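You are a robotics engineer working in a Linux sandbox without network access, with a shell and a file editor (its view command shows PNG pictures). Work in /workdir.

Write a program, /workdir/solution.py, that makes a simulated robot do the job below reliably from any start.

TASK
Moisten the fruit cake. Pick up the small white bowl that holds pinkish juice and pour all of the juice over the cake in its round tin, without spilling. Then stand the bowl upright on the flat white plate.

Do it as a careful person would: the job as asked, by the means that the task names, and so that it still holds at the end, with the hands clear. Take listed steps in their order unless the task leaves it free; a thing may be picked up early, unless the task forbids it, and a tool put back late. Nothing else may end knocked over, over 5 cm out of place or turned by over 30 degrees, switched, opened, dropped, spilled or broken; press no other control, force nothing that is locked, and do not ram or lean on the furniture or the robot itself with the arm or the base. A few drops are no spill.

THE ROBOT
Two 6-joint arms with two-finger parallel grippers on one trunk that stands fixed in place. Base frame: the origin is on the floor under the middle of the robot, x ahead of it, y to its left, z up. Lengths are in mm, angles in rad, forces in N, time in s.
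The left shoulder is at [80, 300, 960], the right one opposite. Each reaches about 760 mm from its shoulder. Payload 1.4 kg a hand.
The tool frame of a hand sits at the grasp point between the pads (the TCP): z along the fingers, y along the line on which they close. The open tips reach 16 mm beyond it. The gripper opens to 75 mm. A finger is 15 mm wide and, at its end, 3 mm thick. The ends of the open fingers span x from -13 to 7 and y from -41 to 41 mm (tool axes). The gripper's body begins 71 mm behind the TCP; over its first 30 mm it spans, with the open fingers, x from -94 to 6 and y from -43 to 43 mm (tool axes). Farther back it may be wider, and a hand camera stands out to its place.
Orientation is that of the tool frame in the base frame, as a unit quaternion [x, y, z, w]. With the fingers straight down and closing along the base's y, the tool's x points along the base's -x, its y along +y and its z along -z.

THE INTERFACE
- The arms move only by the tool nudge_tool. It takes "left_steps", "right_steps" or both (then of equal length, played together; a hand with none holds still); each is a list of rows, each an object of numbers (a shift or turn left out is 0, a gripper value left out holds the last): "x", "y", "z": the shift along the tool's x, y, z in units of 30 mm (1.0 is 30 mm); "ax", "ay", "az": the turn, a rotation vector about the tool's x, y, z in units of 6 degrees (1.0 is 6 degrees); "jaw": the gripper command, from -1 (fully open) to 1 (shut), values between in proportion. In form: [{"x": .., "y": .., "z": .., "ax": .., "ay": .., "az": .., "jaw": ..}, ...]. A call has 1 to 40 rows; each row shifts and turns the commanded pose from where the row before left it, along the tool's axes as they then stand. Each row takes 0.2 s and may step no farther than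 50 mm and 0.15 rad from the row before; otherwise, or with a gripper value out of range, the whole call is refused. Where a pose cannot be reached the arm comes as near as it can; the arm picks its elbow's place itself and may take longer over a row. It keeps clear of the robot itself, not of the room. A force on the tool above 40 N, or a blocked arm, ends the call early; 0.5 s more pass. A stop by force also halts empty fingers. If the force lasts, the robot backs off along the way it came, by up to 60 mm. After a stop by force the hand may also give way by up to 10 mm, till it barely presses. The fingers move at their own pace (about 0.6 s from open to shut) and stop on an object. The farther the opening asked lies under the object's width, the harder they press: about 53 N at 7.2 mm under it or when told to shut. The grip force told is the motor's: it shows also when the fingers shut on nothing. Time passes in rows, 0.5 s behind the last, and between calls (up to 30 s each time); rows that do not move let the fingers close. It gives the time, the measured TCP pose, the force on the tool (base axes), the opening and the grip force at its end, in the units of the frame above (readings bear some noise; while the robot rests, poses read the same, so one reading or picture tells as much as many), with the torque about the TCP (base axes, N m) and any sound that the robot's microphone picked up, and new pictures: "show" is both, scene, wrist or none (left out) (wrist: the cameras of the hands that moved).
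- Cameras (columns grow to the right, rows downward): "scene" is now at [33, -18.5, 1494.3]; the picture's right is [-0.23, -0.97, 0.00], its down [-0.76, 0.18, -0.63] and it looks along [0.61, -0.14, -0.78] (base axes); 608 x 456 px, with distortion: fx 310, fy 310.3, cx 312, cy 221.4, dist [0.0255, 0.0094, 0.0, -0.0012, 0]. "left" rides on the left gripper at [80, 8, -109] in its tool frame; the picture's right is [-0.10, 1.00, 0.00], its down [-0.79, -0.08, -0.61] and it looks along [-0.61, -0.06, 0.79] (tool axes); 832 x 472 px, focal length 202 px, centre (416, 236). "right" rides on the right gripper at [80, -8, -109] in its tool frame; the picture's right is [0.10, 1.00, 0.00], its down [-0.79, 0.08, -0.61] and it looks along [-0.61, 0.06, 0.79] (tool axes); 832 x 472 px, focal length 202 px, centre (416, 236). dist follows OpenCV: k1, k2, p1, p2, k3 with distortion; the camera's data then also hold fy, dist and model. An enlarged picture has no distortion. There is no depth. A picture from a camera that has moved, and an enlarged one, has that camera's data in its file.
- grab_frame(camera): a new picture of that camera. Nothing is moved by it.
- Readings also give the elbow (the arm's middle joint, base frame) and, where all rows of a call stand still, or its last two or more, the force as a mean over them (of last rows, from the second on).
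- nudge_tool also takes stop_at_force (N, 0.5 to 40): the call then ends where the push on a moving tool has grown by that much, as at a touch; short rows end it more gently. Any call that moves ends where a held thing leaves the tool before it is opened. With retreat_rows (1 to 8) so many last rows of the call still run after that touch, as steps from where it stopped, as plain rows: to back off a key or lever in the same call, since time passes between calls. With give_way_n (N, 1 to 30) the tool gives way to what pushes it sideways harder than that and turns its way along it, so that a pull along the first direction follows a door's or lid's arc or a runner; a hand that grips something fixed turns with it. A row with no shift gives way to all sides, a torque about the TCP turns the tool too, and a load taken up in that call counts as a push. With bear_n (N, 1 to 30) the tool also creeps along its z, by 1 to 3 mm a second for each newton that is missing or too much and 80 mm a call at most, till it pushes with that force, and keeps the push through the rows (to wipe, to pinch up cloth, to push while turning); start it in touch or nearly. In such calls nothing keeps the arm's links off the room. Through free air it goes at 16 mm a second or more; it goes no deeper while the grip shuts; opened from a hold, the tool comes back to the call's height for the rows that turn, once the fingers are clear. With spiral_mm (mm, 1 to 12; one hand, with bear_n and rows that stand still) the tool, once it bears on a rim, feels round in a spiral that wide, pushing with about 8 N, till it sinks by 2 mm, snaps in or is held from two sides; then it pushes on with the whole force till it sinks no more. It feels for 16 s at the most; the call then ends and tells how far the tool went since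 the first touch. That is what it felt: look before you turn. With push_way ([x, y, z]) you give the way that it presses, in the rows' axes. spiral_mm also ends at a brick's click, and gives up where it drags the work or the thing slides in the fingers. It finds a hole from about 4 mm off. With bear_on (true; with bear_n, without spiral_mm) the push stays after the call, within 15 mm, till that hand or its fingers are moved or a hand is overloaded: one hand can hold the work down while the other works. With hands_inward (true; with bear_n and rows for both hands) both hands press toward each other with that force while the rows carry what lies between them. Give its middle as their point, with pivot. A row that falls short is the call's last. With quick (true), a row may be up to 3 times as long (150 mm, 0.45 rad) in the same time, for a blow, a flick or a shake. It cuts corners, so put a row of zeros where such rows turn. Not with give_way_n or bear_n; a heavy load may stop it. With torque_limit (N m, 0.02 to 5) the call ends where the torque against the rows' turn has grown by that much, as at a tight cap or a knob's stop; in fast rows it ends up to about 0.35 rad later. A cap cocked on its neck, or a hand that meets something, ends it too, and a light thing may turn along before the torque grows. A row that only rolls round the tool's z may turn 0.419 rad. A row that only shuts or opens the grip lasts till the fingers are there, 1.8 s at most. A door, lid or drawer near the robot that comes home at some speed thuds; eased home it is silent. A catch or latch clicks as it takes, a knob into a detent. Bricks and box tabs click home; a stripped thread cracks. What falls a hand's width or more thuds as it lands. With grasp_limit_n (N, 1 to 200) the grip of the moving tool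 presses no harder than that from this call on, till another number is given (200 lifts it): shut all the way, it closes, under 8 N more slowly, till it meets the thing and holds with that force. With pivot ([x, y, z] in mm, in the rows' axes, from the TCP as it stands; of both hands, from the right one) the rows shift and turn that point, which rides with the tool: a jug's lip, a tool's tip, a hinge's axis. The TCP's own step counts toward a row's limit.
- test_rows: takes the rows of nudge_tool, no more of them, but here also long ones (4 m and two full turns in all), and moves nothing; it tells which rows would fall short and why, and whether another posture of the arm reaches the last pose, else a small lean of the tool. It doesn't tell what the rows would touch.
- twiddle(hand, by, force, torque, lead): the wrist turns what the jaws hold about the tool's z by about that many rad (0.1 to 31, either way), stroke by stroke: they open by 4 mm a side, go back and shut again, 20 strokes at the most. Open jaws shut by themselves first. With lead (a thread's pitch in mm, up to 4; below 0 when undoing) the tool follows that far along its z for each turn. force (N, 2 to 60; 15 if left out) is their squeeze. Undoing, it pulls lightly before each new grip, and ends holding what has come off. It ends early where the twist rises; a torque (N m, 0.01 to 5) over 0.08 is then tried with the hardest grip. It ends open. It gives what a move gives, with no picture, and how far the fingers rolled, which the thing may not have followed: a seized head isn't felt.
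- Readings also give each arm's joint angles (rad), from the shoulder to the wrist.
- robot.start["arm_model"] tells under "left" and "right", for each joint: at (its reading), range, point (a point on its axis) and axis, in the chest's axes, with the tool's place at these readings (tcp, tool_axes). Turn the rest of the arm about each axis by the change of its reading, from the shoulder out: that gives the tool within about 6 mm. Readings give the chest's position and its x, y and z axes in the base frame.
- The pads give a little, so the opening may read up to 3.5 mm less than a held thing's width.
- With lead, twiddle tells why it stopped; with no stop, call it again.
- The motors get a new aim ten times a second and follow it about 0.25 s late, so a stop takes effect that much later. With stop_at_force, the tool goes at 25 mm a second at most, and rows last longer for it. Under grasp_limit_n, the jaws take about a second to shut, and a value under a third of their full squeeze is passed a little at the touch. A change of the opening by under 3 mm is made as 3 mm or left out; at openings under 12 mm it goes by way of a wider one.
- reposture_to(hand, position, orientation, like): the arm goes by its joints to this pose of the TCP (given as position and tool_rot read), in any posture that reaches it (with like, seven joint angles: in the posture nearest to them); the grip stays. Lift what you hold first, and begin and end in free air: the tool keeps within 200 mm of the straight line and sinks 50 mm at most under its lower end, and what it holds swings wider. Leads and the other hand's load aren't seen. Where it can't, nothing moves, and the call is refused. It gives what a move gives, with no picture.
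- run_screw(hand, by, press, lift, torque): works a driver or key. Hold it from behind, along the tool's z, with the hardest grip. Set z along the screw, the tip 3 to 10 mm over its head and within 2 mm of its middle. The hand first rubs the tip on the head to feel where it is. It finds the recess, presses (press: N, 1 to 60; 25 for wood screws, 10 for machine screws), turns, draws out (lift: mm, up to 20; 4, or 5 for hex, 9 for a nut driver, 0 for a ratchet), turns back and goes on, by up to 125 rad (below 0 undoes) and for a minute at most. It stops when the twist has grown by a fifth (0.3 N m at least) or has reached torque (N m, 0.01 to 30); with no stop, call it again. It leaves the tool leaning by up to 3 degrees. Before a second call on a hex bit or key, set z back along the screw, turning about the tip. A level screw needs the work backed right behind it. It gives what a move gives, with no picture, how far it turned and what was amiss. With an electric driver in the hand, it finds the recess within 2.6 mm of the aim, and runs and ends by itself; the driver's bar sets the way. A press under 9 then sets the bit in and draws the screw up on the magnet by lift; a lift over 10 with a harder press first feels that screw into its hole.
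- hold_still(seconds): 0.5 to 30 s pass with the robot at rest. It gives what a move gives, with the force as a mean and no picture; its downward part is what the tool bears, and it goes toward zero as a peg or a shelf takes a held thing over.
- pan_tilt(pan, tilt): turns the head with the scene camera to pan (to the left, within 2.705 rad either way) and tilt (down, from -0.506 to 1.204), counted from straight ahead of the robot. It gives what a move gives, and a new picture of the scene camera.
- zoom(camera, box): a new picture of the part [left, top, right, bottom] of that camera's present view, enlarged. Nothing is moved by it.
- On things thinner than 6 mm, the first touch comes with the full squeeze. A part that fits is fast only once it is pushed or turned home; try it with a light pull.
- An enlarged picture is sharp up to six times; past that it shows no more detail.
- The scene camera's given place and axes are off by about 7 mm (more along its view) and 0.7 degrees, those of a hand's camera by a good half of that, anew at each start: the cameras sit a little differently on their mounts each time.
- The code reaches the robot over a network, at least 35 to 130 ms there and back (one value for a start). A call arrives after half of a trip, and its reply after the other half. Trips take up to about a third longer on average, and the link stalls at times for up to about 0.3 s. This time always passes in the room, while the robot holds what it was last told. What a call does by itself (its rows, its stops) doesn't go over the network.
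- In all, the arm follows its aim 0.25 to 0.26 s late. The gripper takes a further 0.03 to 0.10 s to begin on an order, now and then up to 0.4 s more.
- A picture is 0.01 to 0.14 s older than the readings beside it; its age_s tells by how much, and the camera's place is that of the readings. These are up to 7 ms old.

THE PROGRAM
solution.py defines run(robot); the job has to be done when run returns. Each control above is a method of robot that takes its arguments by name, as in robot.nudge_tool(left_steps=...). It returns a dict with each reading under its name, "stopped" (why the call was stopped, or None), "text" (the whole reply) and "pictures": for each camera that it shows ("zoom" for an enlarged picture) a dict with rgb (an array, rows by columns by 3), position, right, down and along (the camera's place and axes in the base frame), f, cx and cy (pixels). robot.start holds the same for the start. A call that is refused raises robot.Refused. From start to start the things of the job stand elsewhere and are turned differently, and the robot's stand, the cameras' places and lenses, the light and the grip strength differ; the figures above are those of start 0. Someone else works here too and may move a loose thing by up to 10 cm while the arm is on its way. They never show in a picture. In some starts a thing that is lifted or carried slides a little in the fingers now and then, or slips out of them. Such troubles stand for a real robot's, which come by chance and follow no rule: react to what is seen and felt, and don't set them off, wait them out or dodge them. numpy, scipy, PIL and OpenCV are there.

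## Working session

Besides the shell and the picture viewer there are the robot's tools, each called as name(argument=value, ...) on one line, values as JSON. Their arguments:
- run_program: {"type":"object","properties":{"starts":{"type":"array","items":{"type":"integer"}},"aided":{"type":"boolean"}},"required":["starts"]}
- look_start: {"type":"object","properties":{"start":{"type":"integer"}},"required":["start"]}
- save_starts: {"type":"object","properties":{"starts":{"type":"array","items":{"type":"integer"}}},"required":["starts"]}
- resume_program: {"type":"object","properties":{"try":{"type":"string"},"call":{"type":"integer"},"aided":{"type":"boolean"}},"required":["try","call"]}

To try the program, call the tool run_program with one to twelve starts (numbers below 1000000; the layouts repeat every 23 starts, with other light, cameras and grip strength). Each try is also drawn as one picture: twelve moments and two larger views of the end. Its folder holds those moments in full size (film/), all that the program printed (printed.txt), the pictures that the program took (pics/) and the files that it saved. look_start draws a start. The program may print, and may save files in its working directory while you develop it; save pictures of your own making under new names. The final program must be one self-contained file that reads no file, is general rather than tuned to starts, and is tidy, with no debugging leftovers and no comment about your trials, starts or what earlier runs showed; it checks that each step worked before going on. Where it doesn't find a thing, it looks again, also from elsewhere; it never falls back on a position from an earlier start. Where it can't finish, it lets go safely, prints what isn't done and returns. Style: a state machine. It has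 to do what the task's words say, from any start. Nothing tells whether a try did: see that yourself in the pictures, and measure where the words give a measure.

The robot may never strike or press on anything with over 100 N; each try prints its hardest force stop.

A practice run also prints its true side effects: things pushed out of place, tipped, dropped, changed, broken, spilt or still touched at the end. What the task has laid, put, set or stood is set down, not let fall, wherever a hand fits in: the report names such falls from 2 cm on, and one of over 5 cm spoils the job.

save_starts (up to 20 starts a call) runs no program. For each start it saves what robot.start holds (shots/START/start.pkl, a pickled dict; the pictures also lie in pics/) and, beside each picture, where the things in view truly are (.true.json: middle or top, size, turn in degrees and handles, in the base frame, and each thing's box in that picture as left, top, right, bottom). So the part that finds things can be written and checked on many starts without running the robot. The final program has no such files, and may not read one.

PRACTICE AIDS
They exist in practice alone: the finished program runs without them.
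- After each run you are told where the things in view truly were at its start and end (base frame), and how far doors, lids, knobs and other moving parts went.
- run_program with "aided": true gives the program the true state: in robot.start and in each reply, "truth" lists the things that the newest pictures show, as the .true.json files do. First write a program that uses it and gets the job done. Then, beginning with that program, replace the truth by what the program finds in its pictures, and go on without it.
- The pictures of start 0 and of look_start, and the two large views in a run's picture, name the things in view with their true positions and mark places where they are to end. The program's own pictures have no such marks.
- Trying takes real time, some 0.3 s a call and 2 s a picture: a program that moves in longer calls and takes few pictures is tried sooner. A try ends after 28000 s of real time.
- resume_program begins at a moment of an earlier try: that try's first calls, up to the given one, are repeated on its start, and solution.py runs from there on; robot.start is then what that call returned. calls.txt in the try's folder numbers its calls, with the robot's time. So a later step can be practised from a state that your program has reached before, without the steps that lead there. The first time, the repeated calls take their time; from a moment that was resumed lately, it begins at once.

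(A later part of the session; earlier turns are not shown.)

```bash
cd /workdir && ls && cat build.sh && wc -l src/* && cat src/a_head.py src/b_geom.py
```

```text
build.sh
old
pics
runs
shots
solution.py
src
src_v1
start0
tmp
#!/bin/sh
# build.sh [dev]
cd /workdir
cat src/[a-f]_*.py > solution.py
if [ "$1" = dev ]; then cat tmp/dev.py >> solution.py; fi
if [ -n "$2" ]; then cat "$2" >> solution.py; fi
python3 -c "import ast;ast.parse(open('solution.py').read())" && wc -l solution.py
   42 src/a_head.py
  112 src/b_geom.py
  335 src/c_see.py
  156 src/d_arm.py
  309 src/e_plan.py
  353 src/f_job.py
 1307 total
"""Pour the juice of the small bowl over the fruit cake, then stand the bowl on the plate.

The bowl is wider than the jaws, so it is pinched by its wall. A planner picks the hand, the
grip and the turn of the bowl from the arms' kinematics. Where no single grip serves from the
bowl over the cake to the plate, the bowl is stood on a bare spot of the counter and taken anew.
The head's camera finds the things; the hand's camera finds each again before it is acted on.
Lengths are in mm, angles in rad, poses are 4 x 4 matrices in the base frame.
"""
from collections import Counter
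from contextlib import closing
from dataclasses import dataclass, replace
from itertools import product

import cv2
import numpy as np
from numpy.linalg import inv, norm
from scipy.optimize import least_squares
from scipy.spatial import cKDTree
from scipy.spatial.transform import Rotation

rad = np.radians
UP = np.array([0.0, 0.0, 1.0])
LEVEL = np.array([1.0, 1.0, 0.0])

# The things. A bowl's frame sits in the middle of its rim, with the grip on its +x side.
COUNTER = 900.0
BOWL_RADIUS, BOWL_HEIGHT, BOWL_WALL, BOWL_FLARE = 52.0, 47.5, 3.2, rad(24)
BOWL_OUTLINE = ((53.0, 1.2), (53.4, -1.0), (51.4, -7.0), (49.0, -14.0), (46.0, -21.0),
                (42.0, -28.0), (37.0, -34.0), (31.0, -39.5), (22.0, -47.5))
TIN_RADIUS, TIN_TOP = 121.0, COUNTER + 75.0
CAKE_RADIUS, CAKE_TOP = 111.0, COUNTER + 48.0
PLATE_RADIUS, PLATE_TOP = 99.5, COUNTER + 20.0
WELL_RADIUS, WELL_TOP = 58.0, COUNTER + 6.0

# The arms. Joint angles are counted alike for both arms, as for the right one.
SHOULDER = np.array([60.0, 300.0, 960.0])
SHOULDER_OFFSET, UPPER_ARM, FOREARM, FOREARM_BEND, WRIST = 20.0, 264.0, 252.24, 0.2402, 74.0
WRIST_TO_TCP = np.array([44.0, 0.0, 166.3])
JOINT_LOW = np.array([-2.5, -1.535, 0.035, -1.535, -1.535, -2.059])
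JOINT_HIGH = np.array([2.5, 2.059, 3.054, 1.535, 1.535, 2.059])
FULL_OPENING = 75.0
FINGER_TIP = np.array([6.0, 0.0, 9.5])


# ---------------------------------------------------------------- poses and kinematics

def unit(vector):
    return vector / norm(vector, axis=-1, keepdims=True)


def apart(one, other):
    """The distance of points as seen from above."""
    return norm((one - other)[..., :2], axis=-1)


def turn(axis, angle):
    """Rotation matrices about an axis, for an angle or an array of angles."""
    vectors = np.asarray(angle, float)[..., None] * np.asarray(axis, float)
    matrices = Rotation.from_rotvec(vectors.reshape(-1, 3)).as_matrix()
    return matrices.reshape(vectors.shape[:-1] + (3, 3))


def rotation_vector(poses):
    return Rotation.from_matrix(poses[..., :3, :3]).as_rotvec()


def pose(position, rotation=np.eye(3)):
    position, rotation = np.asarray(position, float), np.asarray(rotation, float)
    result = np.zeros(np.broadcast_shapes(position.shape[:-1], rotation.shape[:-2]) + (4, 4))
    result[..., :3, :3], result[..., :3, 3], result[..., 3, 3] = rotation, position, 1.0
    return result


def shifted(poses, shift):
    return pose(poses[..., :3, 3] + shift, poses[..., :3, :3])


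def carried(poses, points):
    """Points (n, 3) that ride on the poses, in the poses' parent frame."""
    return points @ np.swapaxes(poses[..., :3, :3], -1, -2) + poses[..., None, :3, 3]


def righting(normal):
    """The smallest rotation that turns a direction upright."""
    axis = np.cross(normal, UP)
    size = norm(axis)
    return turn(axis / size, np.arctan2(size, normal[2])) if size > 1e-9 else np.eye(3)


def tilt_of(normal):
    return np.arccos(np.clip(normal[2], -1.0, 1.0))


def circle(radius, count):
    angles = np.arange(count) * 2 * np.pi / count
    return radius * np.c_[np.cos(angles), np.sin(angles), np.zeros(count)]


def disc(radius, step):
    """A level grid of points within a radius of the origin."""
    ticks = np.arange(-(radius // step), radius // step + 1) * step
    points = np.stack(np.meshgrid(ticks, ticks, [0.0]), -1).reshape(-1, 3)
    return points[norm(points, axis=1) <= radius]


def interpolate(marks, known_marks, rows):
    return np.stack([np.interp(marks, known_marks, column) for column in rows.T], -1)


def joints_for(origin, tools):
    """Joint angles of the arm at `origin` for tool poses, and how much farther it could reach."""
    wrist = tools[..., :3, 3] - tools[..., :3, :3] @ WRIST_TO_TCP - origin
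    swing = np.arctan2(wrist[..., 1], wrist[..., 0])
    cos, sin = np.cos(swing), np.sin(swing)

    def in_arm_plane(v):
        return cos * v[..., 0] + sin * v[..., 1], cos * v[..., 1] - sin * v[..., 0], v[..., 2]

    zx, zy, zz = in_arm_plane(tools[..., :3, 2])
    yx, yy, yz = in_arm_plane(tools[..., :3, 1])
    aside, pitch = np.arcsin(np.clip(zy, -1, 1)), np.arctan2(-zz, zx)
    ahead = np.hypot(wrist[..., 0], wrist[..., 1]) - SHOULDER_OFFSET - WRIST * np.cos(pitch)
    above = wrist[..., 2] + WRIST * np.sin(pitch)
    span = np.hypot(ahead, above)
    bend = np.arccos(np.clip((span**2 - UPPER_ARM**2 - FOREARM**2) / (2 * UPPER_ARM * FOREARM),
                             -1, 1))
    shoulder = np.arctan2(ahead, above) - np.arctan2(FOREARM * np.sin(bend),
                                                     UPPER_ARM + FOREARM * np.cos(bend))
    elbow = bend + FOREARM_BEND
    flex = pitch - shoulder - elbow + np.pi / 2
    roll = np.arctan2(yx * np.sin(pitch) + yz * np.cos(pitch),
                      (yz * np.sin(pitch) - yx * np.cos(pitch)) * zy + yy * np.cos(aside))
    return np.stack([swing, shoulder, elbow, flex, aside, roll], -1), UPPER_ARM + FOREARM - span


def arm_points(origin, joints):
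    """The places of the elbow and of the first wrist joint."""
    swing, shoulder, elbow = np.moveaxis(joints[..., :3], -1, 0)
    ahead = np.stack([np.cos(swing), np.sin(swing), np.zeros_like(swing)], -1)

    def link(length, angle):
        return length * (np.sin(angle)[..., None] * ahead + np.cos(angle)[..., None] * UP)

    middle = origin + SHOULDER_OFFSET * ahead + link(UPPER_ARM, shoulder)
    return middle, middle + link(FOREARM, shoulder + elbow - FOREARM_BEND)


def tool_for(origin, joints):
    """Tool poses for joint angles."""
    swing, shoulder, elbow, flex, aside, roll = np.moveaxis(joints, -1, 0)
    wrist = turn(UP, swing) @ turn([0, 1, 0], shoulder + elbow + flex - np.pi / 2)
    rotation = wrist @ turn(UP, aside) @ turn([1, 0, 0], roll) @ turn([0, 1, 0], np.pi / 2)
    return pose(arm_points(origin, joints)[1] + WRIST * wrist[..., 0] + rotation @ WRIST_TO_TCP,
                rotation)
```

```bash
cd /workdir && cat src/c_see.py
```

```text
# ---------------------------------------------------------------- seeing

MOST_TILT = rad(61)
BOWL_POINTS = np.concatenate([circle(radius, 48) + z * UP for radius, z in BOWL_OUTLINE])


@dataclass
class Rim:
    """A bright, rounded rim. The edge that shows best lies `bead` outside of its middle line."""
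    radius: float
    bead: float


BOWL_RIM, PLATE_RIM = Rim(BOWL_RADIUS, 1.6), Rim(PLATE_RADIUS - 1.6, 1.6)
TIN_RIM = Rim(TIN_RADIUS - 3.5, -2.3)


@dataclass
class Ring:
    """A rim as it is seen, with the share of it that edges bear out."""
    middle: np.ndarray
    normal: np.ndarray
    support: float


class View:
    """A white-balanced picture with its camera, whose told pose is moved by `correction`."""

    def __init__(self, picture, camera, correction):
        rgb = np.asarray(picture["rgb"], np.float32)
        darkest, brightest = rgb.min(-1), rgb.max(-1)
        neutral = (darkest > 0.68 * brightest) & (darkest > 30) & (brightest < 250)
        cast = np.ones(3, np.float32)
        if neutral.mean() > 0.05:
            cast = np.median(rgb[neutral] / rgb[neutral].mean(-1, keepdims=True), axis=0)
        self.camera, self.correction = camera, correction
        self.rgb = rgb / cast
        self.level = np.log(self.rgb.min(-1) + 25.0)
        self.clear = np.pad(np.ones_like(darkest[3:-3, 3:-3]), 3)
        self.size = np.array(rgb.shape[1::-1], float)
        self.position = carried(correction, np.array([picture["position"]], float))[0]
        self.axes = np.array([correction[:3, :3] @ picture[k] for k in ("right", "down", "along")])
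        self.focal = np.array([picture["f"], picture.get("fy", picture["f"])], float)
        self.centre = np.array([picture["cx"], picture["cy"]], float)
        self.distortion = np.asarray(picture.get("dist", np.zeros(5)), float)

    def project(self, points):
        local = (points - self.position) @ self.axes.T
        x, y = np.moveaxis(local[..., :2] / np.maximum(local[..., 2:], 1.0), -1, 0)
        k1, k2, p1, p2, k3 = self.distortion
        rr = np.minimum(x * x + y * y, 4.0)
        swell = 1 + rr * (k1 + rr * (k2 + rr * k3))
        bent = np.stack([x * swell + 2 * p1 * x * y + p2 * (rr + 2 * x * x),
                         y * swell + 2 * p2 * x * y + p1 * (rr + 2 * y * y)], -1)
        return bent * self.focal + self.centre

    def scale(self, points):
        """Pixels per mm at points."""
        return self.focal[0] / np.maximum((points - self.position) @ self.axes[2], 20.0)

    def ignore(self, points):
        """Leave out the part of the picture that a convex thing with these points covers."""
        hull = cv2.convexHull(np.int32(self.project(points)))
        cv2.fillConvexPoly(self.clear, hull, 0.0)
        cv2.polylines(self.clear, [hull], True, 0.0, 11)

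    def keep_ridges(self, width):
        """Keep of the level only bright lines, up to so many pixels wide."""
        kernel = cv2.getStructuringElement(cv2.MORPH_ELLIPSE, (int(width) | 1,) * 2)
        level = self.smooth(1.0)
        white = np.minimum(np.exp(level) / (whiteness(self) + 25.0), 1.0)
        self.level = np.float32(3.0 * white**2 * cv2.morphologyEx(level, cv2.MORPH_TOPHAT, kernel))

    def shows(self, pixels):
        return sample(self.clear, pixels) > 0.99

    def colours(self, points):
        return sample(self.rgb, self.project(points))

    def smooth(self, blur):
        return cv2.GaussianBlur(self.level, (0, 0), blur)

    def slopes(self, blur):
        """The gradient of the picture's level, smoothed over so many pixels."""
        slopes = np.dstack(np.gradient(self.smooth(blur))[::-1])
        return slopes * self.clear[..., None] * np.float32(blur)

    def box(self, point, radius):
        """A box of the picture's shape that holds a ball round the point."""
        half = np.minimum(radius * self.scale(point) * self.size / self.size[1], self.size / 2)
        middle = np.clip(self.project(point), half, self.size - half)
        return [int(round(v)) for v in np.r_[middle - half, middle + half]]

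    def at_height(self, points, height):
        """The points on the same lines of sight that lie at that height."""
        rays = points - self.position
        return self.position + rays * (height - self.position[2]) / rays[..., 2:]


def sample(image, pixels):
    """The image's values at pixels of any shape; 0 outside."""
    count = pixels[..., 0].size
    where = np.zeros((-(-count // 1024) * 1024, 2), np.float32)
    where[:count] = np.clip(pixels.reshape(-1, 2), -1e4, 1e4)
    values = cv2.remap(image, where.reshape(-1, 1024, 2), None, cv2.INTER_LINEAR)
    values = values.reshape((-1,) + image.shape[2:])[:count]
    return values.reshape(pixels.shape[:-1] + image.shape[2:])


def outward(loop):
    """Outward unit normals of closed, convex loops of pixels."""
    along = np.roll(loop, -1, -2) - np.roll(loop, 1, -2)
    normals = along[..., ::-1] * [1, -1] / (norm(along, axis=-1, keepdims=True) + 1e-9)
    side = np.sign(((loop - loop.mean(-2, keepdims=True)) * normals).sum((-1, -2)))
    return normals * side[..., None, None]


def edge_match(slopes, loops):
    """From -1 to 1: how plainly the picture darkens outward at each pixel of the loops."""
    slope = sample(slopes, loops)
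    size = norm(slope, axis=-1)
    agreement = -(slope * outward(loops)).sum(-1) / (size + 1e-6)
    return agreement**3 * size / (size + 0.03)


def ring_scores(view, middles, rim, blur, normal=UP):
    """How well a rim matches the picture at each of these middles."""
    loops = view.project(middles[:, None] + circle(rim.radius + rim.bead, 44) @ righting(normal))
    return np.sign(rim.bead) * edge_match(view.slopes(blur), loops).mean(-1)


def peaks(points, scores, distance, count):
    """The best-scoring points that lie at least so far apart."""
    scores, found = np.array(scores), []
    while len(found) < count and scores.max() > -np.inf:
        found.append(points[np.argmax(scores)])
        scores[norm(points - found[-1], axis=1) < distance] = -np.inf
    return found


def fit_edges(view, outline, start, spread, reaches, either_way=False):
    """Fit parameters so that `outline(parameters)`, pixels and normals, lies on edges.

    The picture darkens along the normals, unless `either_way`. `spread` tells how far each
    parameter is expected from its start, `reaches` how far to look in each round. Gives the
    parameters and the share of the visible outline that edges bear out.
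    """
    values = start = np.array(start, float)
    for reach in reaches:
        pixels, normals = outline(values)
        shown = view.shows(pixels)
        steps = np.arange(-reach, reach + 0.25, 0.5)
        slope = sample(view.slopes(max(0.9, reach / 6.0)),
                       pixels[:, None] + steps[:, None] * normals[:, None])
        fall = -(slope * normals[:, None]).sum(-1)
        fall = np.abs(fall) if either_way else np.maximum(fall, 0)
        fall = fall**3 / ((slope**2).sum(-1) + 1e-9)
        best = np.argmax(fall * (1 - 0.7 * (steps / reach) ** 2), 1)
        strength = fall[np.arange(len(best)), best] * shown
        weight = np.sqrt(strength / (strength + 0.03))
        found = pixels + steps[best, None] * normals

        def misfit(trial):
            across = ((outline(trial)[0] - found) * normals).sum(-1) / max(0.6, reach / 5.0)
            return np.r_[weight * np.sign(across) * np.sqrt(np.log1p(across**2)),
                         (trial - start) / spread]

        values = least_squares(misfit, values, x_scale=spread, max_nfev=25).x
    off = np.abs(((outline(values)[0] - found) * normals).sum(-1))
    return values, np.mean((off < 1.3) & (strength > 0.012)) / max(shown.mean(), 0.45)


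def fit_ring(view, middle, rim, spread, reach, normal=UP):
    """Fit a rim near a first guess; `spread` is the guess's error in place and tilt."""
    loop = circle(rim.radius, 120) @ righting(normal)

    def tilted(values):
        return turn([values[3], values[4], 0.0], 1.0)

    def outline(values):
        points = values[:3] + loop @ tilted(values).T
        pixels = view.project(points)
        normals = outward(pixels)
        return (pixels + normals * rim.bead * view.scale(points)[:, None],
                normals * np.sign(rim.bead))

    reaches = [reach, reach, 0.6 * reach + 1, 0.3 * reach + 2, 3.0, 2.5]
    values, support = fit_edges(view, outline, np.r_[middle, 0, 0], np.repeat(spread, [3, 2]),
                                reaches)
    return Ring(values[:3], tilted(values) @ normal, support)


def seek_ring(view, middle, rim, search, rise, tilt, normal=UP):
    """Find a rim up to `search` beside and `rise` above or below where it is expected."""
    step = max(search / 20.0, 3.0)
    lifts = np.arange(-(rise // step), rise // step + 1) * step
    middles = (middle + disc(search, step)[:, None] + lifts[:, None] * UP).reshape(-1, 3)
    blur = float(np.clip(0.6 * step * view.scale(middle), 1.5, 4.0))
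    scores = ring_scores(view, middles, rim, blur, normal)
    rings = [fit_ring(view, guess, rim, (15.0, tilt), 4.0 * blur, normal)
             for guess in peaks(middles, scores, 3 * step, 4)]
    return max(rings, key=lambda ring: ring.support)


def seek_tilted_rings(view, middle, rim, search, heights):
    """The best fits, of unlike tilt, for a rim that may lie any way near a line of sight."""
    normals = turn(disc(MOST_TILT, rad(12)), 1.0) @ UP
    middles = np.concatenate([view.at_height(middle + disc(search, 6.0), z) for z in heights])
    blur = 3.5 * view.scale(middle)
    scores = np.array([ring_scores(view, middles, rim, blur, normal) for normal in normals])
    guesses = peaks(np.c_[middles[scores.argmax(1)], 100.0 * normals], scores.max(1), 30.0, 6)
    rings = [fit_ring(view, guess[:3], rim, (15.0, 0.15), 4.0 * blur, guess[3:] / 100.0)
             for guess in guesses]
    return [ring for ring in rings if ring.support > 0.7]


def still_there(view, middle, normal, rim, least):
    """Whether at least this share of a rim's visible part is borne out where it was."""
    ring = fit_ring(view, middle, rim, (5.0, 0.015), max(4.0, 5.0 * view.scale(middle)), normal)
    return ring.support > least and apart(view.at_height(ring.middle, middle[2]), middle) < 15.0


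def juicy(colours, least):
    """Whether colours have the orange-pink hue of the juice and the cake, rather than red."""
    red, green, blue = np.moveaxis(colours, -1, 0)
    return (red - green > least * (red + 15.0)) & (green - blue > 0.09 * (red - blue))


def grey(colours):
    return colours.min(-1) > 0.8 * colours.max(-1)


def whiteness(view):
    """How bright white things come out in this picture."""
    return np.percentile(view.rgb[::4, ::4].min(-1), 96)


def work_area(height, step):
    """A grid over the part of the counter that the hands can reach."""
    ahead, left = np.meshgrid(np.arange(260.0, 880.0, step), np.arange(-560.0, 560.0, step))
    return np.c_[ahead.ravel(), left.ravel(), np.full(ahead.size, height)]


def find_tin(view, middles, rise, tilt):
    """The tin, near one of these middles: a bright rim round the colour of the cake."""
    blur = 2.5 * view.scale(middles.mean(0))
    cake = juicy(cv2.GaussianBlur(view.rgb, (0, 0), blur), 0.14).astype(np.float32)
    pixels = view.project(middles[:, None] + disc(CAKE_RADIUS, 12.0) - (TIN_TOP - CAKE_TOP) * UP)
    votes = ((1.3 * sample(cake, pixels) - 0.3) * view.shows(pixels)).mean(1)
    if votes.max() < 0.15:
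        return None
    ring = seek_ring(view, middles[np.argmax(votes)], TIN_RIM, 60.0, rise, tilt)
    return ring if ring.support > 0.5 else None


def find_plate(view):
    """The plate: a round, evenly white disc of its size."""
    middles = work_area(PLATE_TOP, 6.0)
    scores = ring_scores(view, middles, PLATE_RIM, 1.6)
    best = (0.0, None)
    for guess in peaks(middles, scores, 60.0, 5):
        ring = fit_ring(view, guess, PLATE_RIM, (8.0, 0.02), 4.0)
        within = view.colours(ring.middle + np.r_[circle(72.0, 36), circle(88.0, 36)])
        around = np.percentile(view.colours(ring.middle + circle(115.0, 36)).min(-1), 40)
        white = np.mean(grey(within) & (within.min(-1) > max(1.5 * around, 0.6 * whiteness(view))))
        if ring.support > 0.7 and white > 0.5 and ring.support + white > best[0]:
            best = (ring.support + white, view.at_height(ring.middle, PLATE_TOP))
    return best[1]


def white_wall(view, ring):
    """The share of a bowl's far inner wall that is as white as china."""
    wall = np.r_[circle(47.0, 36) - 7 * UP, circle(44.0, 36) - 15 * UP] @ righting(ring.normal)
    ahead = wall @ unit(ring.middle - view.position)
    colours = view.colours(ring.middle + wall[ahead > np.percentile(ahead, 45)])
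    return np.mean(grey(colours) & (colours.min(-1) > 0.5 * whiteness(view)))


def bowl_guesses(view, count):
    """Likely places of the bowl's rim: bright rings of its size, white within."""
    middles = work_area(COUNTER + BOWL_HEIGHT, 6.0)
    scores = ring_scores(view, middles, BOWL_RIM, 1.5)
    rings = [fit_ring(view, guess, BOWL_RIM, (4.0, 0.01), 3.0)
             for guess in peaks(middles, scores, 40.0, 8)]
    rings.sort(key=lambda ring: -ring.support - white_wall(view, ring))
    return [ring.middle for ring in rings[:count]]


def standing_rim(view, ring, tin, plate):
    """The middle of an upright bowl's rim, at the height that goes with what it stands on."""
    for middle, radius, top in ((tin, CAKE_RADIUS, CAKE_TOP), (plate, PLATE_RADIUS, WELL_TOP)):
        rim = view.at_height(ring.middle, top + BOWL_HEIGHT)
        if middle is not None and apart(rim, middle) < radius:
            return rim
    return view.at_height(ring.middle, COUNTER + BOWL_HEIGHT)


def juice_share(view, ring):
    """The share of the bowl's opening through which juice shows."""
    return np.mean(juicy(view.colours(ring.middle + disc(46.0, 1.5) @ righting(ring.normal)), 0.1))


def find_clutter(view, bowl, tin, plate):
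    """Points of the counter that other things cover: they are coloured, unlike the stone."""
    points = work_area(COUNTER + 5.0, 6.0)
    colours = sample(cv2.GaussianBlur(view.rgb, (0, 0), 1.0), view.project(points))
    covered = np.ptp(colours, axis=-1) > 0.25 * colours.max(-1) + 8.0
    for middle, radius in ((bowl, BOWL_RADIUS), (tin, TIN_RADIUS), (plate, PLATE_RADIUS)):
        covered &= apart(points, view.at_height(middle, COUNTER + 5.0)) > 1.15 * radius
    return points[covered]


def mount_error(view, tool, opening):
    """How the hand's camera sits off its told place (tool axes), from its dark fingertips."""
    tips = FINGER_TIP + np.array([[0, -opening / 2, 0], [0, opening / 2, 0]])
    reach = int(13.0 * view.scale(tool[:3, 3]))
    seen = []
    for column, row in np.round(view.project(carried(tool, tips))).astype(int):
        patch = view.smooth(1.0)[row - reach:row + 2 * reach, column - reach:column + reach]
        dark, bright = np.percentile(patch, 4), np.percentile(patch, 70)
        labels = cv2.connectedComponents(np.uint8(patch < (dark + 1.5 * bright) / 2.5))[1]
        rows, columns = np.nonzero(labels == np.bincount(labels[-1], minlength=2)[1:].argmax() + 1)
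        if bright - dark < 0.4 or len(rows) == 0 or rows.min() == 0:
            return None
        seen.append((column - reach + columns[rows <= rows.min() + 2].mean(),
                     row - reach + rows.min()))

    def misfit(error):
        return np.r_[(view.project(carried(tool, tips - error)) - seen).ravel()
                     / (0.6 * view.scale(tool[:3, 3])), error / 3.0]

    fit = least_squares(misfit, np.zeros(3))
    return fit.x if fit.cost < 15.0 else None
```

```bash
cd /workdir && cat src/d_arm.py src/e_plan.py
```

```text
# ---------------------------------------------------------------- moving

BRISK, CAREFUL, GENTLE, CREEP = 200.0, 85.0, 50.0, 25.0  # mm/s
MM_PER_RAD = 300.0
ROW_TIME, MOST_ROWS, RAMP_ROWS = 0.2, 40, 3
SAFE_HEIGHT = TIN_TOP + 85.0
COMMAND_LOW = np.maximum(JOINT_LOW + 0.02, [-np.inf, -np.inf, FOREARM_BEND + 0.1] + [-np.inf] * 3)
COMMAND_HIGH = JOINT_HIGH - 0.02
MOST_BIAS, MOST_LAG = 0.09, 40.0
JOINT_DOUBT = rad([1.0, 1.0, 1.0, 1.6, 1.6, 2.2])
PARKED = np.array([0.9, -0.55, 2.0, 0.42, 0.0, 0.0])
OVERLOOKING = np.array([-0.35, -0.25, 1.35, 1.45, 0.0, 0.0])


class Trouble(Exception):
    """A step did not work."""


class Arm:
    """An arm. Its soft joints are read off their true angles, and they trail their command."""

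    def __init__(self, robot, name, side):
        self.robot, self.name, self.side = robot, name, side
        self.origin = SHOULDER * [1, side, 1]
        self.offsets = np.zeros(6)  # the true joint angles less the read ones
        self.mount = np.zeros(3)  # how the camera sits off its told place, in the tool's axes
        self.bias = np.zeros(6)  # what the joints have to be told beyond the wanted angles
        self.note(robot.start)
        self.command = self.reading

    def note(self, reply):
        self.reading = pose(reply[f"{self.name}_position"],
                            Rotation.from_quat(reply[f"{self.name}_tool_rot"]).as_matrix())
        self.angles = joints_for(self.origin, self.reading)[0]
        self.opening = reply[f"{self.name}_gripper_width"]

    @property
    def tool(self):
        return tool_for(self.origin, self.angles + self.offsets)

    def joints(self, tools):
        """The joint readings at which the tool truly has these poses, and the reach left."""
        angles, spare = joints_for(self.origin, tools)
        return angles - self.offsets, spare

    def toward_shoulder(self, point):
        return unit((self.origin - point) * LEVEL)

    def send(self, commands, opening=None, **options):
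        """One call of nudge_tool through these commanded poses."""
        steps = inv(np.concatenate([self.command[None], commands[:-1]])) @ commands
        rows = [dict(zip(("x", "y", "z", "ax", "ay", "az"), row)) for row in
                np.c_[steps[:, :3, 3] / 30.0, rotation_vector(steps) / rad(6)].tolist()]
        if opening is not None:
            rows[0]["jaw"] = max(1.0 - 2.0 * opening / FULL_OPENING, -1.0)
        reply = self.robot.nudge_tool(**{f"{self.name}_steps": rows}, **options)
        self.note(reply)
        self.command = commands[-1]
        if reply["stopped"] or "out of reach" in reply["text"]:
            lagging = ("blocked" in str(reply["stopped"])
                       and norm((self.reading - self.command)[:3, 3]) < MOST_LAG)
            if not lagging:
                self.command = tool_for(self.origin, self.angles + self.bias)
            self.restate(reply[f"{self.name}_joint angles"])
            if not lagging:
                raise Trouble(reply["stopped"] or f"the {self.name} hand fell short")
        return reply

    def restate(self, posture):
        """Rows are steps from the robot's command, which a stop changes: set it anew."""
        try:
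            self.note(self.robot.reposture_to(
                hand=self.name, position=self.command[:3, 3].tolist(), like=list(posture),
                orientation=Rotation.from_matrix(self.command[:3, :3]).as_quat().tolist()))
        except self.robot.Refused:
            self.command, self.bias = self.reading, np.zeros(6)

    def follow(self, tools, speed, opening=None):
        """Pass through tool poses by the joints, easing in and out."""
        wanted = self.joints(tools.reshape(-1, 4, 4))[0]
        angles = np.vstack([joints_for(self.origin, self.command)[0],
                            np.clip(wanted + self.bias, COMMAND_LOW, COMMAND_HIGH)])
        angles = interpolate(np.linspace(0, len(wanted), 25 * len(wanted) + 1),
                             np.arange(len(angles)), angles)
        poses = tool_for(self.origin, angles)
        steps = inv(poses[:-1]) @ poses[1:]
        turns = np.maximum(norm(rotation_vector(steps), axis=1),
                           abs(np.diff(angles, axis=0)).max(1))
        way = np.r_[0, np.cumsum(np.maximum(norm(steps[:, :3, 3], axis=1), MM_PER_RAD * turns))]
        rows = int(way[-1] / (speed * ROW_TIME)) + 1
        calls = -(-rows // (MOST_ROWS - RAMP_ROWS))
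        middles = np.arange(-(-rows // calls) + min(rows, RAMP_ROWS)) + 0.5
        pace = np.minimum(np.minimum(middles, middles[::-1]), RAMP_ROWS)
        for call in range(calls):
            marks = (call + np.cumsum(pace) / pace.sum()) * way[-1] / calls
            self.send(tool_for(self.origin, interpolate(marks, way, angles)), opening)

    def settle(self, tool, tolerance):
        """Make up for sag and friction at this pose. Gives how far off the tool remains."""
        for _ in range(4):
            off = inv(tool) @ self.tool
            if norm(off[:3, 3]) < tolerance and norm(rotation_vector(off)) < tolerance / 150.0:
                break
            lag = self.joints(tool)[0] - self.angles
            self.bias = np.clip(self.bias + 0.9 * lag, -MOST_BIAS, MOST_BIAS)
            self.follow(tool, GENTLE)
        return norm((tool - self.tool)[:3, 3])

    def go(self, tools, speed, tolerance, opening=None):
        self.follow(tools, speed, opening)
        return self.settle(tools.reshape(-1, 4, 4)[-1], tolerance)

    def set_jaws(self, opening, **options):
        self.send(np.array([self.command] * 6), opening, **options)

    def take_posture(self, angles, facing=None):
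        """Rise clear of the things, then take these joint angles, swung toward a point if given."""
        angles = angles * [self.side, 1, 1, 1, 1, 1]
        if facing is not None:
            angles[0] = np.arctan2(facing[1] - self.origin[1], facing[0] - self.origin[0])
        posture = tool_for(self.origin, angles + self.offsets)
        if norm((posture - self.tool)[:3, 3]) < MOST_LAG:
            return
        self.bias = np.zeros(6)
        if self.tool[2, 3] < SAFE_HEIGHT - 10.0:
            rise = np.linspace(0, SAFE_HEIGHT - self.tool[2, 3], 12)[1:, None]
            slope = UP + 0.5 * self.toward_shoulder(self.tool[:3, 3])
            self.follow(shifted(self.tool, rise * slope), CAREFUL)
        self.follow(posture, BRISK, FULL_OPENING)

    def look(self):
        picture = self.send(self.command[None], show="wrist")["pictures"][self.name]
        return View(picture, self.name, self.tool @ pose(self.mount) @ inv(self.reading))

    def gauge_camera(self):
        """Find how the camera sits on the hand, once."""
        if not self.mount.any():
            found = mount_error(self.look(), self.tool, self.opening)
            self.mount = self.mount if found is None else found

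    def learn_from(self, ring, expected):
        """Fit the joints' offsets to a level rim of known height. Gives its middle, or None."""
        seen = inv(self.tool) @ pose(ring.middle, righting(ring.normal).T)

        def misfit(offsets):
            rim = tool_for(self.origin, self.angles + offsets) @ seen
            return np.r_[offsets / JOINT_DOUBT, (rim[:3, 3] - expected) / [20.0, 20.0, 0.5],
                         rim[:2, 2] / 0.005]

        fit = least_squares(misfit, self.offsets, x_scale=JOINT_DOUBT)
        if fit.cost > 25.0:
            return None
        self.offsets = fit.x
        return np.r_[(self.tool @ seen)[:2, 3], expected[2]]


# ---------------------------------------------------------------- planning

GRIP_OPENING = 44.0
GRIP_LEANS = rad([30, 40, 46, 50, 54, 57, 60])
GRIP_SKEWS = rad([0, 14, 28, 40])
TIP_DEPTH = 24.0
DOWN_WALL = np.array([-np.sin(BOWL_FLARE), 0.0, -np.cos(BOWL_FLARE)])
POUR_TILT = rad(100)
CARRY_HEIGHT = TIN_TOP + BOWL_HEIGHT + 34.0
YAWS = rad(np.arange(0.0, 360.0, 5.0))
BARRED = 100.0
RELAY_COST = 4.0
BOWL_BALLS = np.c_[BOWL_POINTS[::4], np.zeros(len(BOWL_POINTS[::4]))]


@dataclass
class Layout:
    """Where the things are: the middles of their rims, the bowl's axis, points of other things."""
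    bowl: np.ndarray
    axis: np.ndarray
    tin: np.ndarray
    plate: np.ndarray
    clutter: np.ndarray

    @property
    def bowl_on_counter(self):
        return tilt_of(self.axis) < rad(1) and abs(self.bowl[2] - COUNTER - BOWL_HEIGHT) < 1.0

    def bowls(self, yaws):
        """The bowl's pose, with the grip on the side that each yaw names."""
        return pose(self.bowl, righting(self.axis).T @ turn(UP, yaws))

    def solids(self):
        """Tin, cake, plate and counter as upright tubes (middle, inner and outer radius, top)."""
        return [(self.tin, CAKE_RADIUS, TIN_RADIUS, TIN_TOP),
                (self.tin, -np.inf, TIN_RADIUS, CAKE_TOP),
                (self.plate, PLATE_RADIUS - 15.0, PLATE_RADIUS, PLATE_TOP),
                (self.plate, -np.inf, PLATE_RADIUS, PLATE_TOP - 6.0),
                (self.plate, -np.inf, np.inf, COUNTER)]

    def moved(self, shift):
        return Layout(self.bowl + shift, self.axis, self.tin + shift, self.plate + shift,
                      self.clutter + shift)


@dataclass
class Plan:
    """How the bowl is taken, and whether it is emptied in that grip."""
    arm: Arm
    finger: int
    lean: float
    skew: float
    yaw: float
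    cost: float
    pours: bool = False

    @property
    def grip(self):
        return wall_grip(self.lean, self.finger)

    @property
    def opening(self):
        return GRIP_OPENING + 25.0 * self.skew

    def tool(self, layout, heights=0.0):
        """The tool at the bowl's wall, or at heights above it on its way there."""
        grips = drawn_back(skewed(self.grip, self.skew), heights, 0.45 * np.asarray(heights))
        return layout.bowls(self.yaw) @ grips

    def overlook(self, layout):
        """A tool pose from which the hand's camera sees the bowl's whole rim from above."""
        tool = replace(self, lean=rad(38)).tool(layout, 105.0)
        return reachable_near(self.arm, drawn_back(tool, 0.0, 15.0), layout, self.opening)


def wall_grip(lean, inner_finger):
    """The tool in the bowl's frame: pads flat on the wall, leaning along it, camera below."""
    y = inner_finger * np.array([-np.cos(BOWL_FLARE), 0.0, np.sin(BOWL_FLARE)])
    z = np.cos(lean) * DOWN_WALL - np.sin(lean) * np.cross(y, DOWN_WALL)
    depth = TIP_DEPTH - FINGER_TIP[2] * np.cos(lean) - FINGER_TIP[0] * np.sin(lean)
    return pose(np.array([BOWL_RADIUS, 0.0, 0.0]) + depth * DOWN_WALL, np.c_[np.cross(y, z), y, z])


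def skewed(grip, skew):
    """The grip turned toward the bowl's middle. It reaches farther; shutting draws the bowl in."""
    return pose(grip[:3, 3], turn(UP, skew * np.sign(grip[1, 2])) @ grip[:3, :3])


def slid(grip, share):
    """The grip once the bowl has slid this share of the way out of it, drooping as it goes."""
    return pose(grip[:3, 3] - share * (TIP_DEPTH - 2.0) * DOWN_WALL,
                turn([0, 1, 0], share * rad(6)) @ grip[:3, :3])


def hand_balls(arm, opening):
    """Balls (x, y, z, radius) in the tool's frame that stand for the hand, its camera first."""
    half = opening / 2
    balls = [(87, 9 * arm.side, -118, 16), (45, 5 * arm.side, -120, 8), (-44, 0, -115, 36),
             (-44, 0, -166, 42)]
    for y in (-1, 1):
        balls += [(0, y * (half + 2), 4, 2), (0, y * (half + 5), -25, 6),
                  (-2, y * (half + 12), -62, 10), (-86, y * (half + 12), -62, 10),
                  (-8, y * 38, -84, 15), (-80, y * 38, -84, 15)]
    return np.array(balls, float)


def gap(poses, balls, solids):
    """For each pose, the least distance of the balls that ride on it from the solids."""
    points = carried(poses, balls[:, :3])
    least = np.inf
    for middle, inner, outer, top in solids:
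        out = apart(points, middle)
        beside, above = np.maximum(out - outer, inner - out), points[..., 2] - top
        least = np.minimum(least, np.hypot(np.maximum(beside, 0), np.maximum(above, 0))
                           + np.minimum(np.maximum(beside, above), 0))
    return (least - balls[:, 3]).min(-1)


def clutter_distance(points, layout):
    """How far points lie, seen from above, from the nearest other thing."""
    if not len(layout.clutter):
        return np.full(points.shape[:-1], np.inf)
    return cKDTree(layout.clutter[:, :2]).query(points[..., :2])[0]


def shortfall(value, least, ample):
    """A cost that is 0 from `ample` on, 1 at `least` and over BARRED below that."""
    return np.maximum((ample - value) / (ample - least), 0) ** 2 + BARRED * (value < least)


def hand_cost(arm, tools, layout, opening=BOWL_WALL, least=5.0):
    """What speaks against tool poses: little reach or joint travel left, little room."""
    joints, spare = arm.joints(tools)
    margin = np.minimum(joints - JOINT_LOW, JOINT_HIGH - joints) - [0, 0, 0, 0, 0.25, 0]
    balls, solids = hand_balls(arm, opening), layout.solids()
    return (3 * shortfall(spare, 3.0, 30.0) + shortfall(margin.min(-1), 0.08, 0.35)
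            + 2 * shortfall(gap(tools, balls, solids[:-1]), least, least + 15.0)
            + 2 * shortfall(gap(tools, balls, solids[-1:]), least, least + 20.0))


def resting_costs(arm, tools, layout):
    """The cost of taking or leaving the bowl with each of these tool poses."""
    camera = carried(tools, hand_balls(arm, 0.0)[:1, :3])[:, 0]
    grazes = (clutter_distance(camera, layout) < 35.0) & (camera[:, 2] < COUNTER + 42.0)
    askew = arm.joints(tools)[0][:, 4]
    return hand_cost(arm, tools, layout, GRIP_OPENING) + 4.0 * grazes + 0.5 * askew**2


def pour_bowls(point, lip, yaw, swing, tilts):
    """Bowl poses that tip over the rim at the angle `lip`, which stays low above `point`."""
    lip, yaw, swing, tilts = np.broadcast_arrays(lip, yaw, swing, tilts)
    rotation = (turn(UP, yaw + swing * tilts / POUR_TILT + lip) @ turn([0, 1, 0], tilts)
                @ turn(UP, -lip))
    spout = BOWL_RADIUS * np.stack([np.cos(lip), np.sin(lip), np.zeros_like(lip)], -1)
    radii, heights = np.array(BOWL_OUTLINE).T
    lowest = (heights * np.cos(tilts[..., None]) - radii * np.sin(tilts[..., None])).min(-1)
    position = point - (rotation @ spout[..., None])[..., 0]
    position[..., 2] = CARRY_HEIGHT - BOWL_HEIGHT - lowest
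    return pose(position, rotation)


def best_pour(arm, grip, layout):
    """The cheapest way to empty the bowl over the cake: (cost, arguments of pour_bowls)."""
    lip, yaw, swing = (a.ravel() for a in np.meshgrid(
        rad([120, 150, 180, 210, 240]), YAWS[::3], rad([-60, -30, 0, 30, 60])))
    tilts = np.linspace(0, POUR_TILT, 7)
    best = (np.inf, None)
    for offset in (0.0, 16.0, 32.0):
        if (offset / 25.0) ** 2 > best[0]:
            break
        point = layout.tin + offset * arm.toward_shoulder(layout.tin)
        tools = pour_bowls(point, lip[:, None], yaw[:, None], swing[:, None], tilts) @ grip
        costs = (hand_cost(arm, tools, layout, least=20.0).max(-1)
                 + 0.3 * swing**2 + 0.5 * (lip - np.pi) ** 2 + (offset / 25.0) ** 2
                 + 0.2 * (arm.joints(tools)[0][..., 4] ** 2).max(-1))
        k = np.argmin(costs)
        if costs[k] < best[0]:
            best = (costs[k], (point, lip[k], yaw[k], swing[k]))
    return best


def best_standing(arm, grip, rim, layout):
    """The cheapest way to stand the bowl with its rim there: (cost, pose of the bowl)."""
    bowls = pose(rim, turn(UP, YAWS))
    costs = resting_costs(arm, bowls @ grip, layout)
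    return costs.min(), bowls[np.argmin(costs)]


def best_on_plate(arm, grip, layout):
    """The cheapest way to stand the bowl on the plate: (cost, pose of the bowl)."""
    rim = np.r_[layout.plate[:2], WELL_TOP + BOWL_HEIGHT]
    options = [(offset / 10.0,
                *best_standing(arm, grip, rim + offset * arm.toward_shoulder(rim), layout))
               for offset in (0.0, 6.0, 12.0)]
    return min(((extra + cost, bowl) for extra, cost, bowl in options), key=lambda o: o[0])


def relay_spot(layout):
    """A bare spot of the counter, between the things, that both hands reach well."""
    shares = np.array([(a, b, 1 - a - b) for a in np.linspace(0, 1, 31)
                       for b in np.linspace(0, 1 - a, 31)])
    spots = shares @ np.array([layout.bowl, layout.tin, layout.plate])
    spots[:, 2] = COUNTER + BOWL_HEIGHT
    farthest = np.maximum(apart(spots, SHOULDER), apart(spots, SHOULDER * [1, -1, 1]))
    costs = (shortfall(apart(spots, layout.tin) - TIN_RADIUS - BOWL_RADIUS, 25.0, 90.0)
             + shortfall(apart(spots, layout.plate) - PLATE_RADIUS - BOWL_RADIUS, 15.0, 55.0)
             + shortfall(clutter_distance(spots, layout) - BOWL_RADIUS, 5.0, 40.0)
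             + (np.maximum(farthest - 580.0, 0) / 70.0) ** 2)
    return spots[np.argmin(costs)]


def best_plan(arms, layout, poured, former=None):
    """Choose the hand and the grip, and whether that grip also pours. None if nothing serves."""
    spot = relay_spot(layout)
    picks = []
    for arm, finger, lean in product(arms, (1, -1), GRIP_LEANS):
        grip = wall_grip(lean, finger)
        costs = np.array([resting_costs(arm, layout.bowls(YAWS) @ skewed(grip, skew), layout)
                          + 8.0 * skew for skew in GRIP_SKEWS])
        skew, yaw = np.unravel_index(np.argmin(costs), costs.shape)
        cost = costs.min() + (lean - rad(46)) ** 2
        if former and finger != former.finger:
            cost += 1.0
        picks.append(Plan(arm, finger, lean, GRIP_SKEWS[skew], YAWS[yaw], cost))
    best = None
    for pick in sorted(picks, key=lambda plan: plan.cost):
        limit = best.cost if best else BARRED
        if pick.cost >= limit:
            break
        relay = RELAY_COST + best_standing(pick.arm, pick.grip, spot, layout)[0]
        finish = min(relay, best_on_plate(pick.arm, pick.grip, layout)[0])
        if not poured and pick.cost + finish < limit:
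            finish += best_pour(pick.arm, pick.grip, layout)[0]
            pick.pours = finish < relay + 1.0
            finish = min(finish, relay + 1.0)
        pick.cost += finish
        best = pick if pick.cost < limit else best
    return best


def drawn_back(tool, up, back):
    """The tool raised and drawn back against the way that it points, once or step by step."""
    return shifted(tool, np.multiply.outer(up, UP)
                   - np.multiply.outer(back, unit(tool[:3, 2] * LEVEL)))


def reachable_near(arm, tool, layout, opening):
    """The tool pose, shifted sideways as far as the arm asks for it."""
    shifts = disc(72.0, 12.0)
    tools = shifted(tool, shifts)
    return tools[np.argmin(hand_cost(arm, tools, layout, opening) + (shifts**2).sum(1) / 40.0**2)]


def climb(arm, grip, bowl, layout):
    """Bowl poses from `bowl` up to the carrying height, drawing in where the arm or tin asks."""
    sideways = disc(9.0, 3.0)
    path = [bowl]
    while path[-1][2, 3] < CARRY_HEIGHT - 0.5:
        bowls = shifted(path[-1], sideways + UP * min(10.0, CARRY_HEIGHT - path[-1][2, 3]))
        costs = (hand_cost(arm, bowls @ grip, layout) + 0.01 * (sideways**2).sum(1)
                 + shortfall(gap(bowls, BOWL_BALLS, layout.solids()[:1]), 4.0, 28.0))
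        path.append(bowls[np.argmin(costs)])


def sweep(arm, first, last):
    """Poses from one to another, going round the shoulder."""
    ends = np.array([first, last])
    x, y, heights = (ends[:, :3, 3] - arm.origin).T
    angles = np.arctan2(y, x)
    local = turn(UP, -angles) @ ends[:, :3, :3]
    share = np.linspace(0, 1, 25)
    angle, radius, height = interpolate(share, [0, 1], np.c_[angles, np.hypot(x, y), heights]).T
    return pose(arm.origin + np.c_[radius * np.cos(angle), radius * np.sin(angle), height],
                turn(UP, angle) @ turn(rotation_vector(local[1] @ local[0].T), share) @ local[0])


def hidden_share(arm, tools, eye, points):
    """For each tool pose, the share of its points that the arm hides from an eye."""
    elbow, wrist = arm_points(arm.origin, arm.joints(tools)[0])
    links = [elbow + share * (wrist - elbow) for share in np.linspace(0, 1, 7)]
    links.append(carried(tools, np.array([[-105.0, 0.0, -166.0]]))[:, 0])
    balls = hand_balls(arm, BOWL_WALL)
    middles = np.concatenate([np.stack(links, 1), carried(tools, balls[:, :3])], 1) - eye
    radii = np.r_[np.full(len(links), 62.0), balls[:, 3] + 14.0]
    off = norm(np.cross(middles[:, None], unit(points - eye)[:, :, None]), axis=-1)
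    return (off < radii).any(-1).mean(-1)


def best_showing(arm, grip, bowl, layout, eye):
    """A pose near `bowl` in which the eye sees the bowl's bottom past the arm, or None."""
    options = []
    for shift, yaw in product(disc(90.0, 45.0), rad(np.arange(-75, 76, 15))):
        position = bowl[:3, 3] + shift + 12.0 * UP
        sight = unit(eye - position)
        tipped = turn(unit(np.cross(UP, sight)), max(tilt_of(sight) - rad(30), 0.0))
        options.append((pose(position, tipped @ turn(UP, yaw) @ bowl[:3, :3]),
                        (shift @ shift) / 150.0**2 + 0.2 * yaw**2))
    bowls, costs = (np.array(column) for column in zip(*options))
    bottom = np.r_[circle(30.0, 8) - 35.0 * UP, circle(BOWL_RADIUS, 8)]
    costs = (costs + hand_cost(arm, bowls @ grip, layout, least=20.0)
             + 6 * hidden_share(arm, bowls @ grip, eye, carried(bowls, bottom)))
    for k in np.argsort(costs)[:10]:
        way = sweep(arm, bowl, bowls[k]) @ grip
        if costs[k] < 5.0 and hand_cost(arm, way, layout, least=15.0).max() < BARRED:
            return bowls[k]
    return None
```

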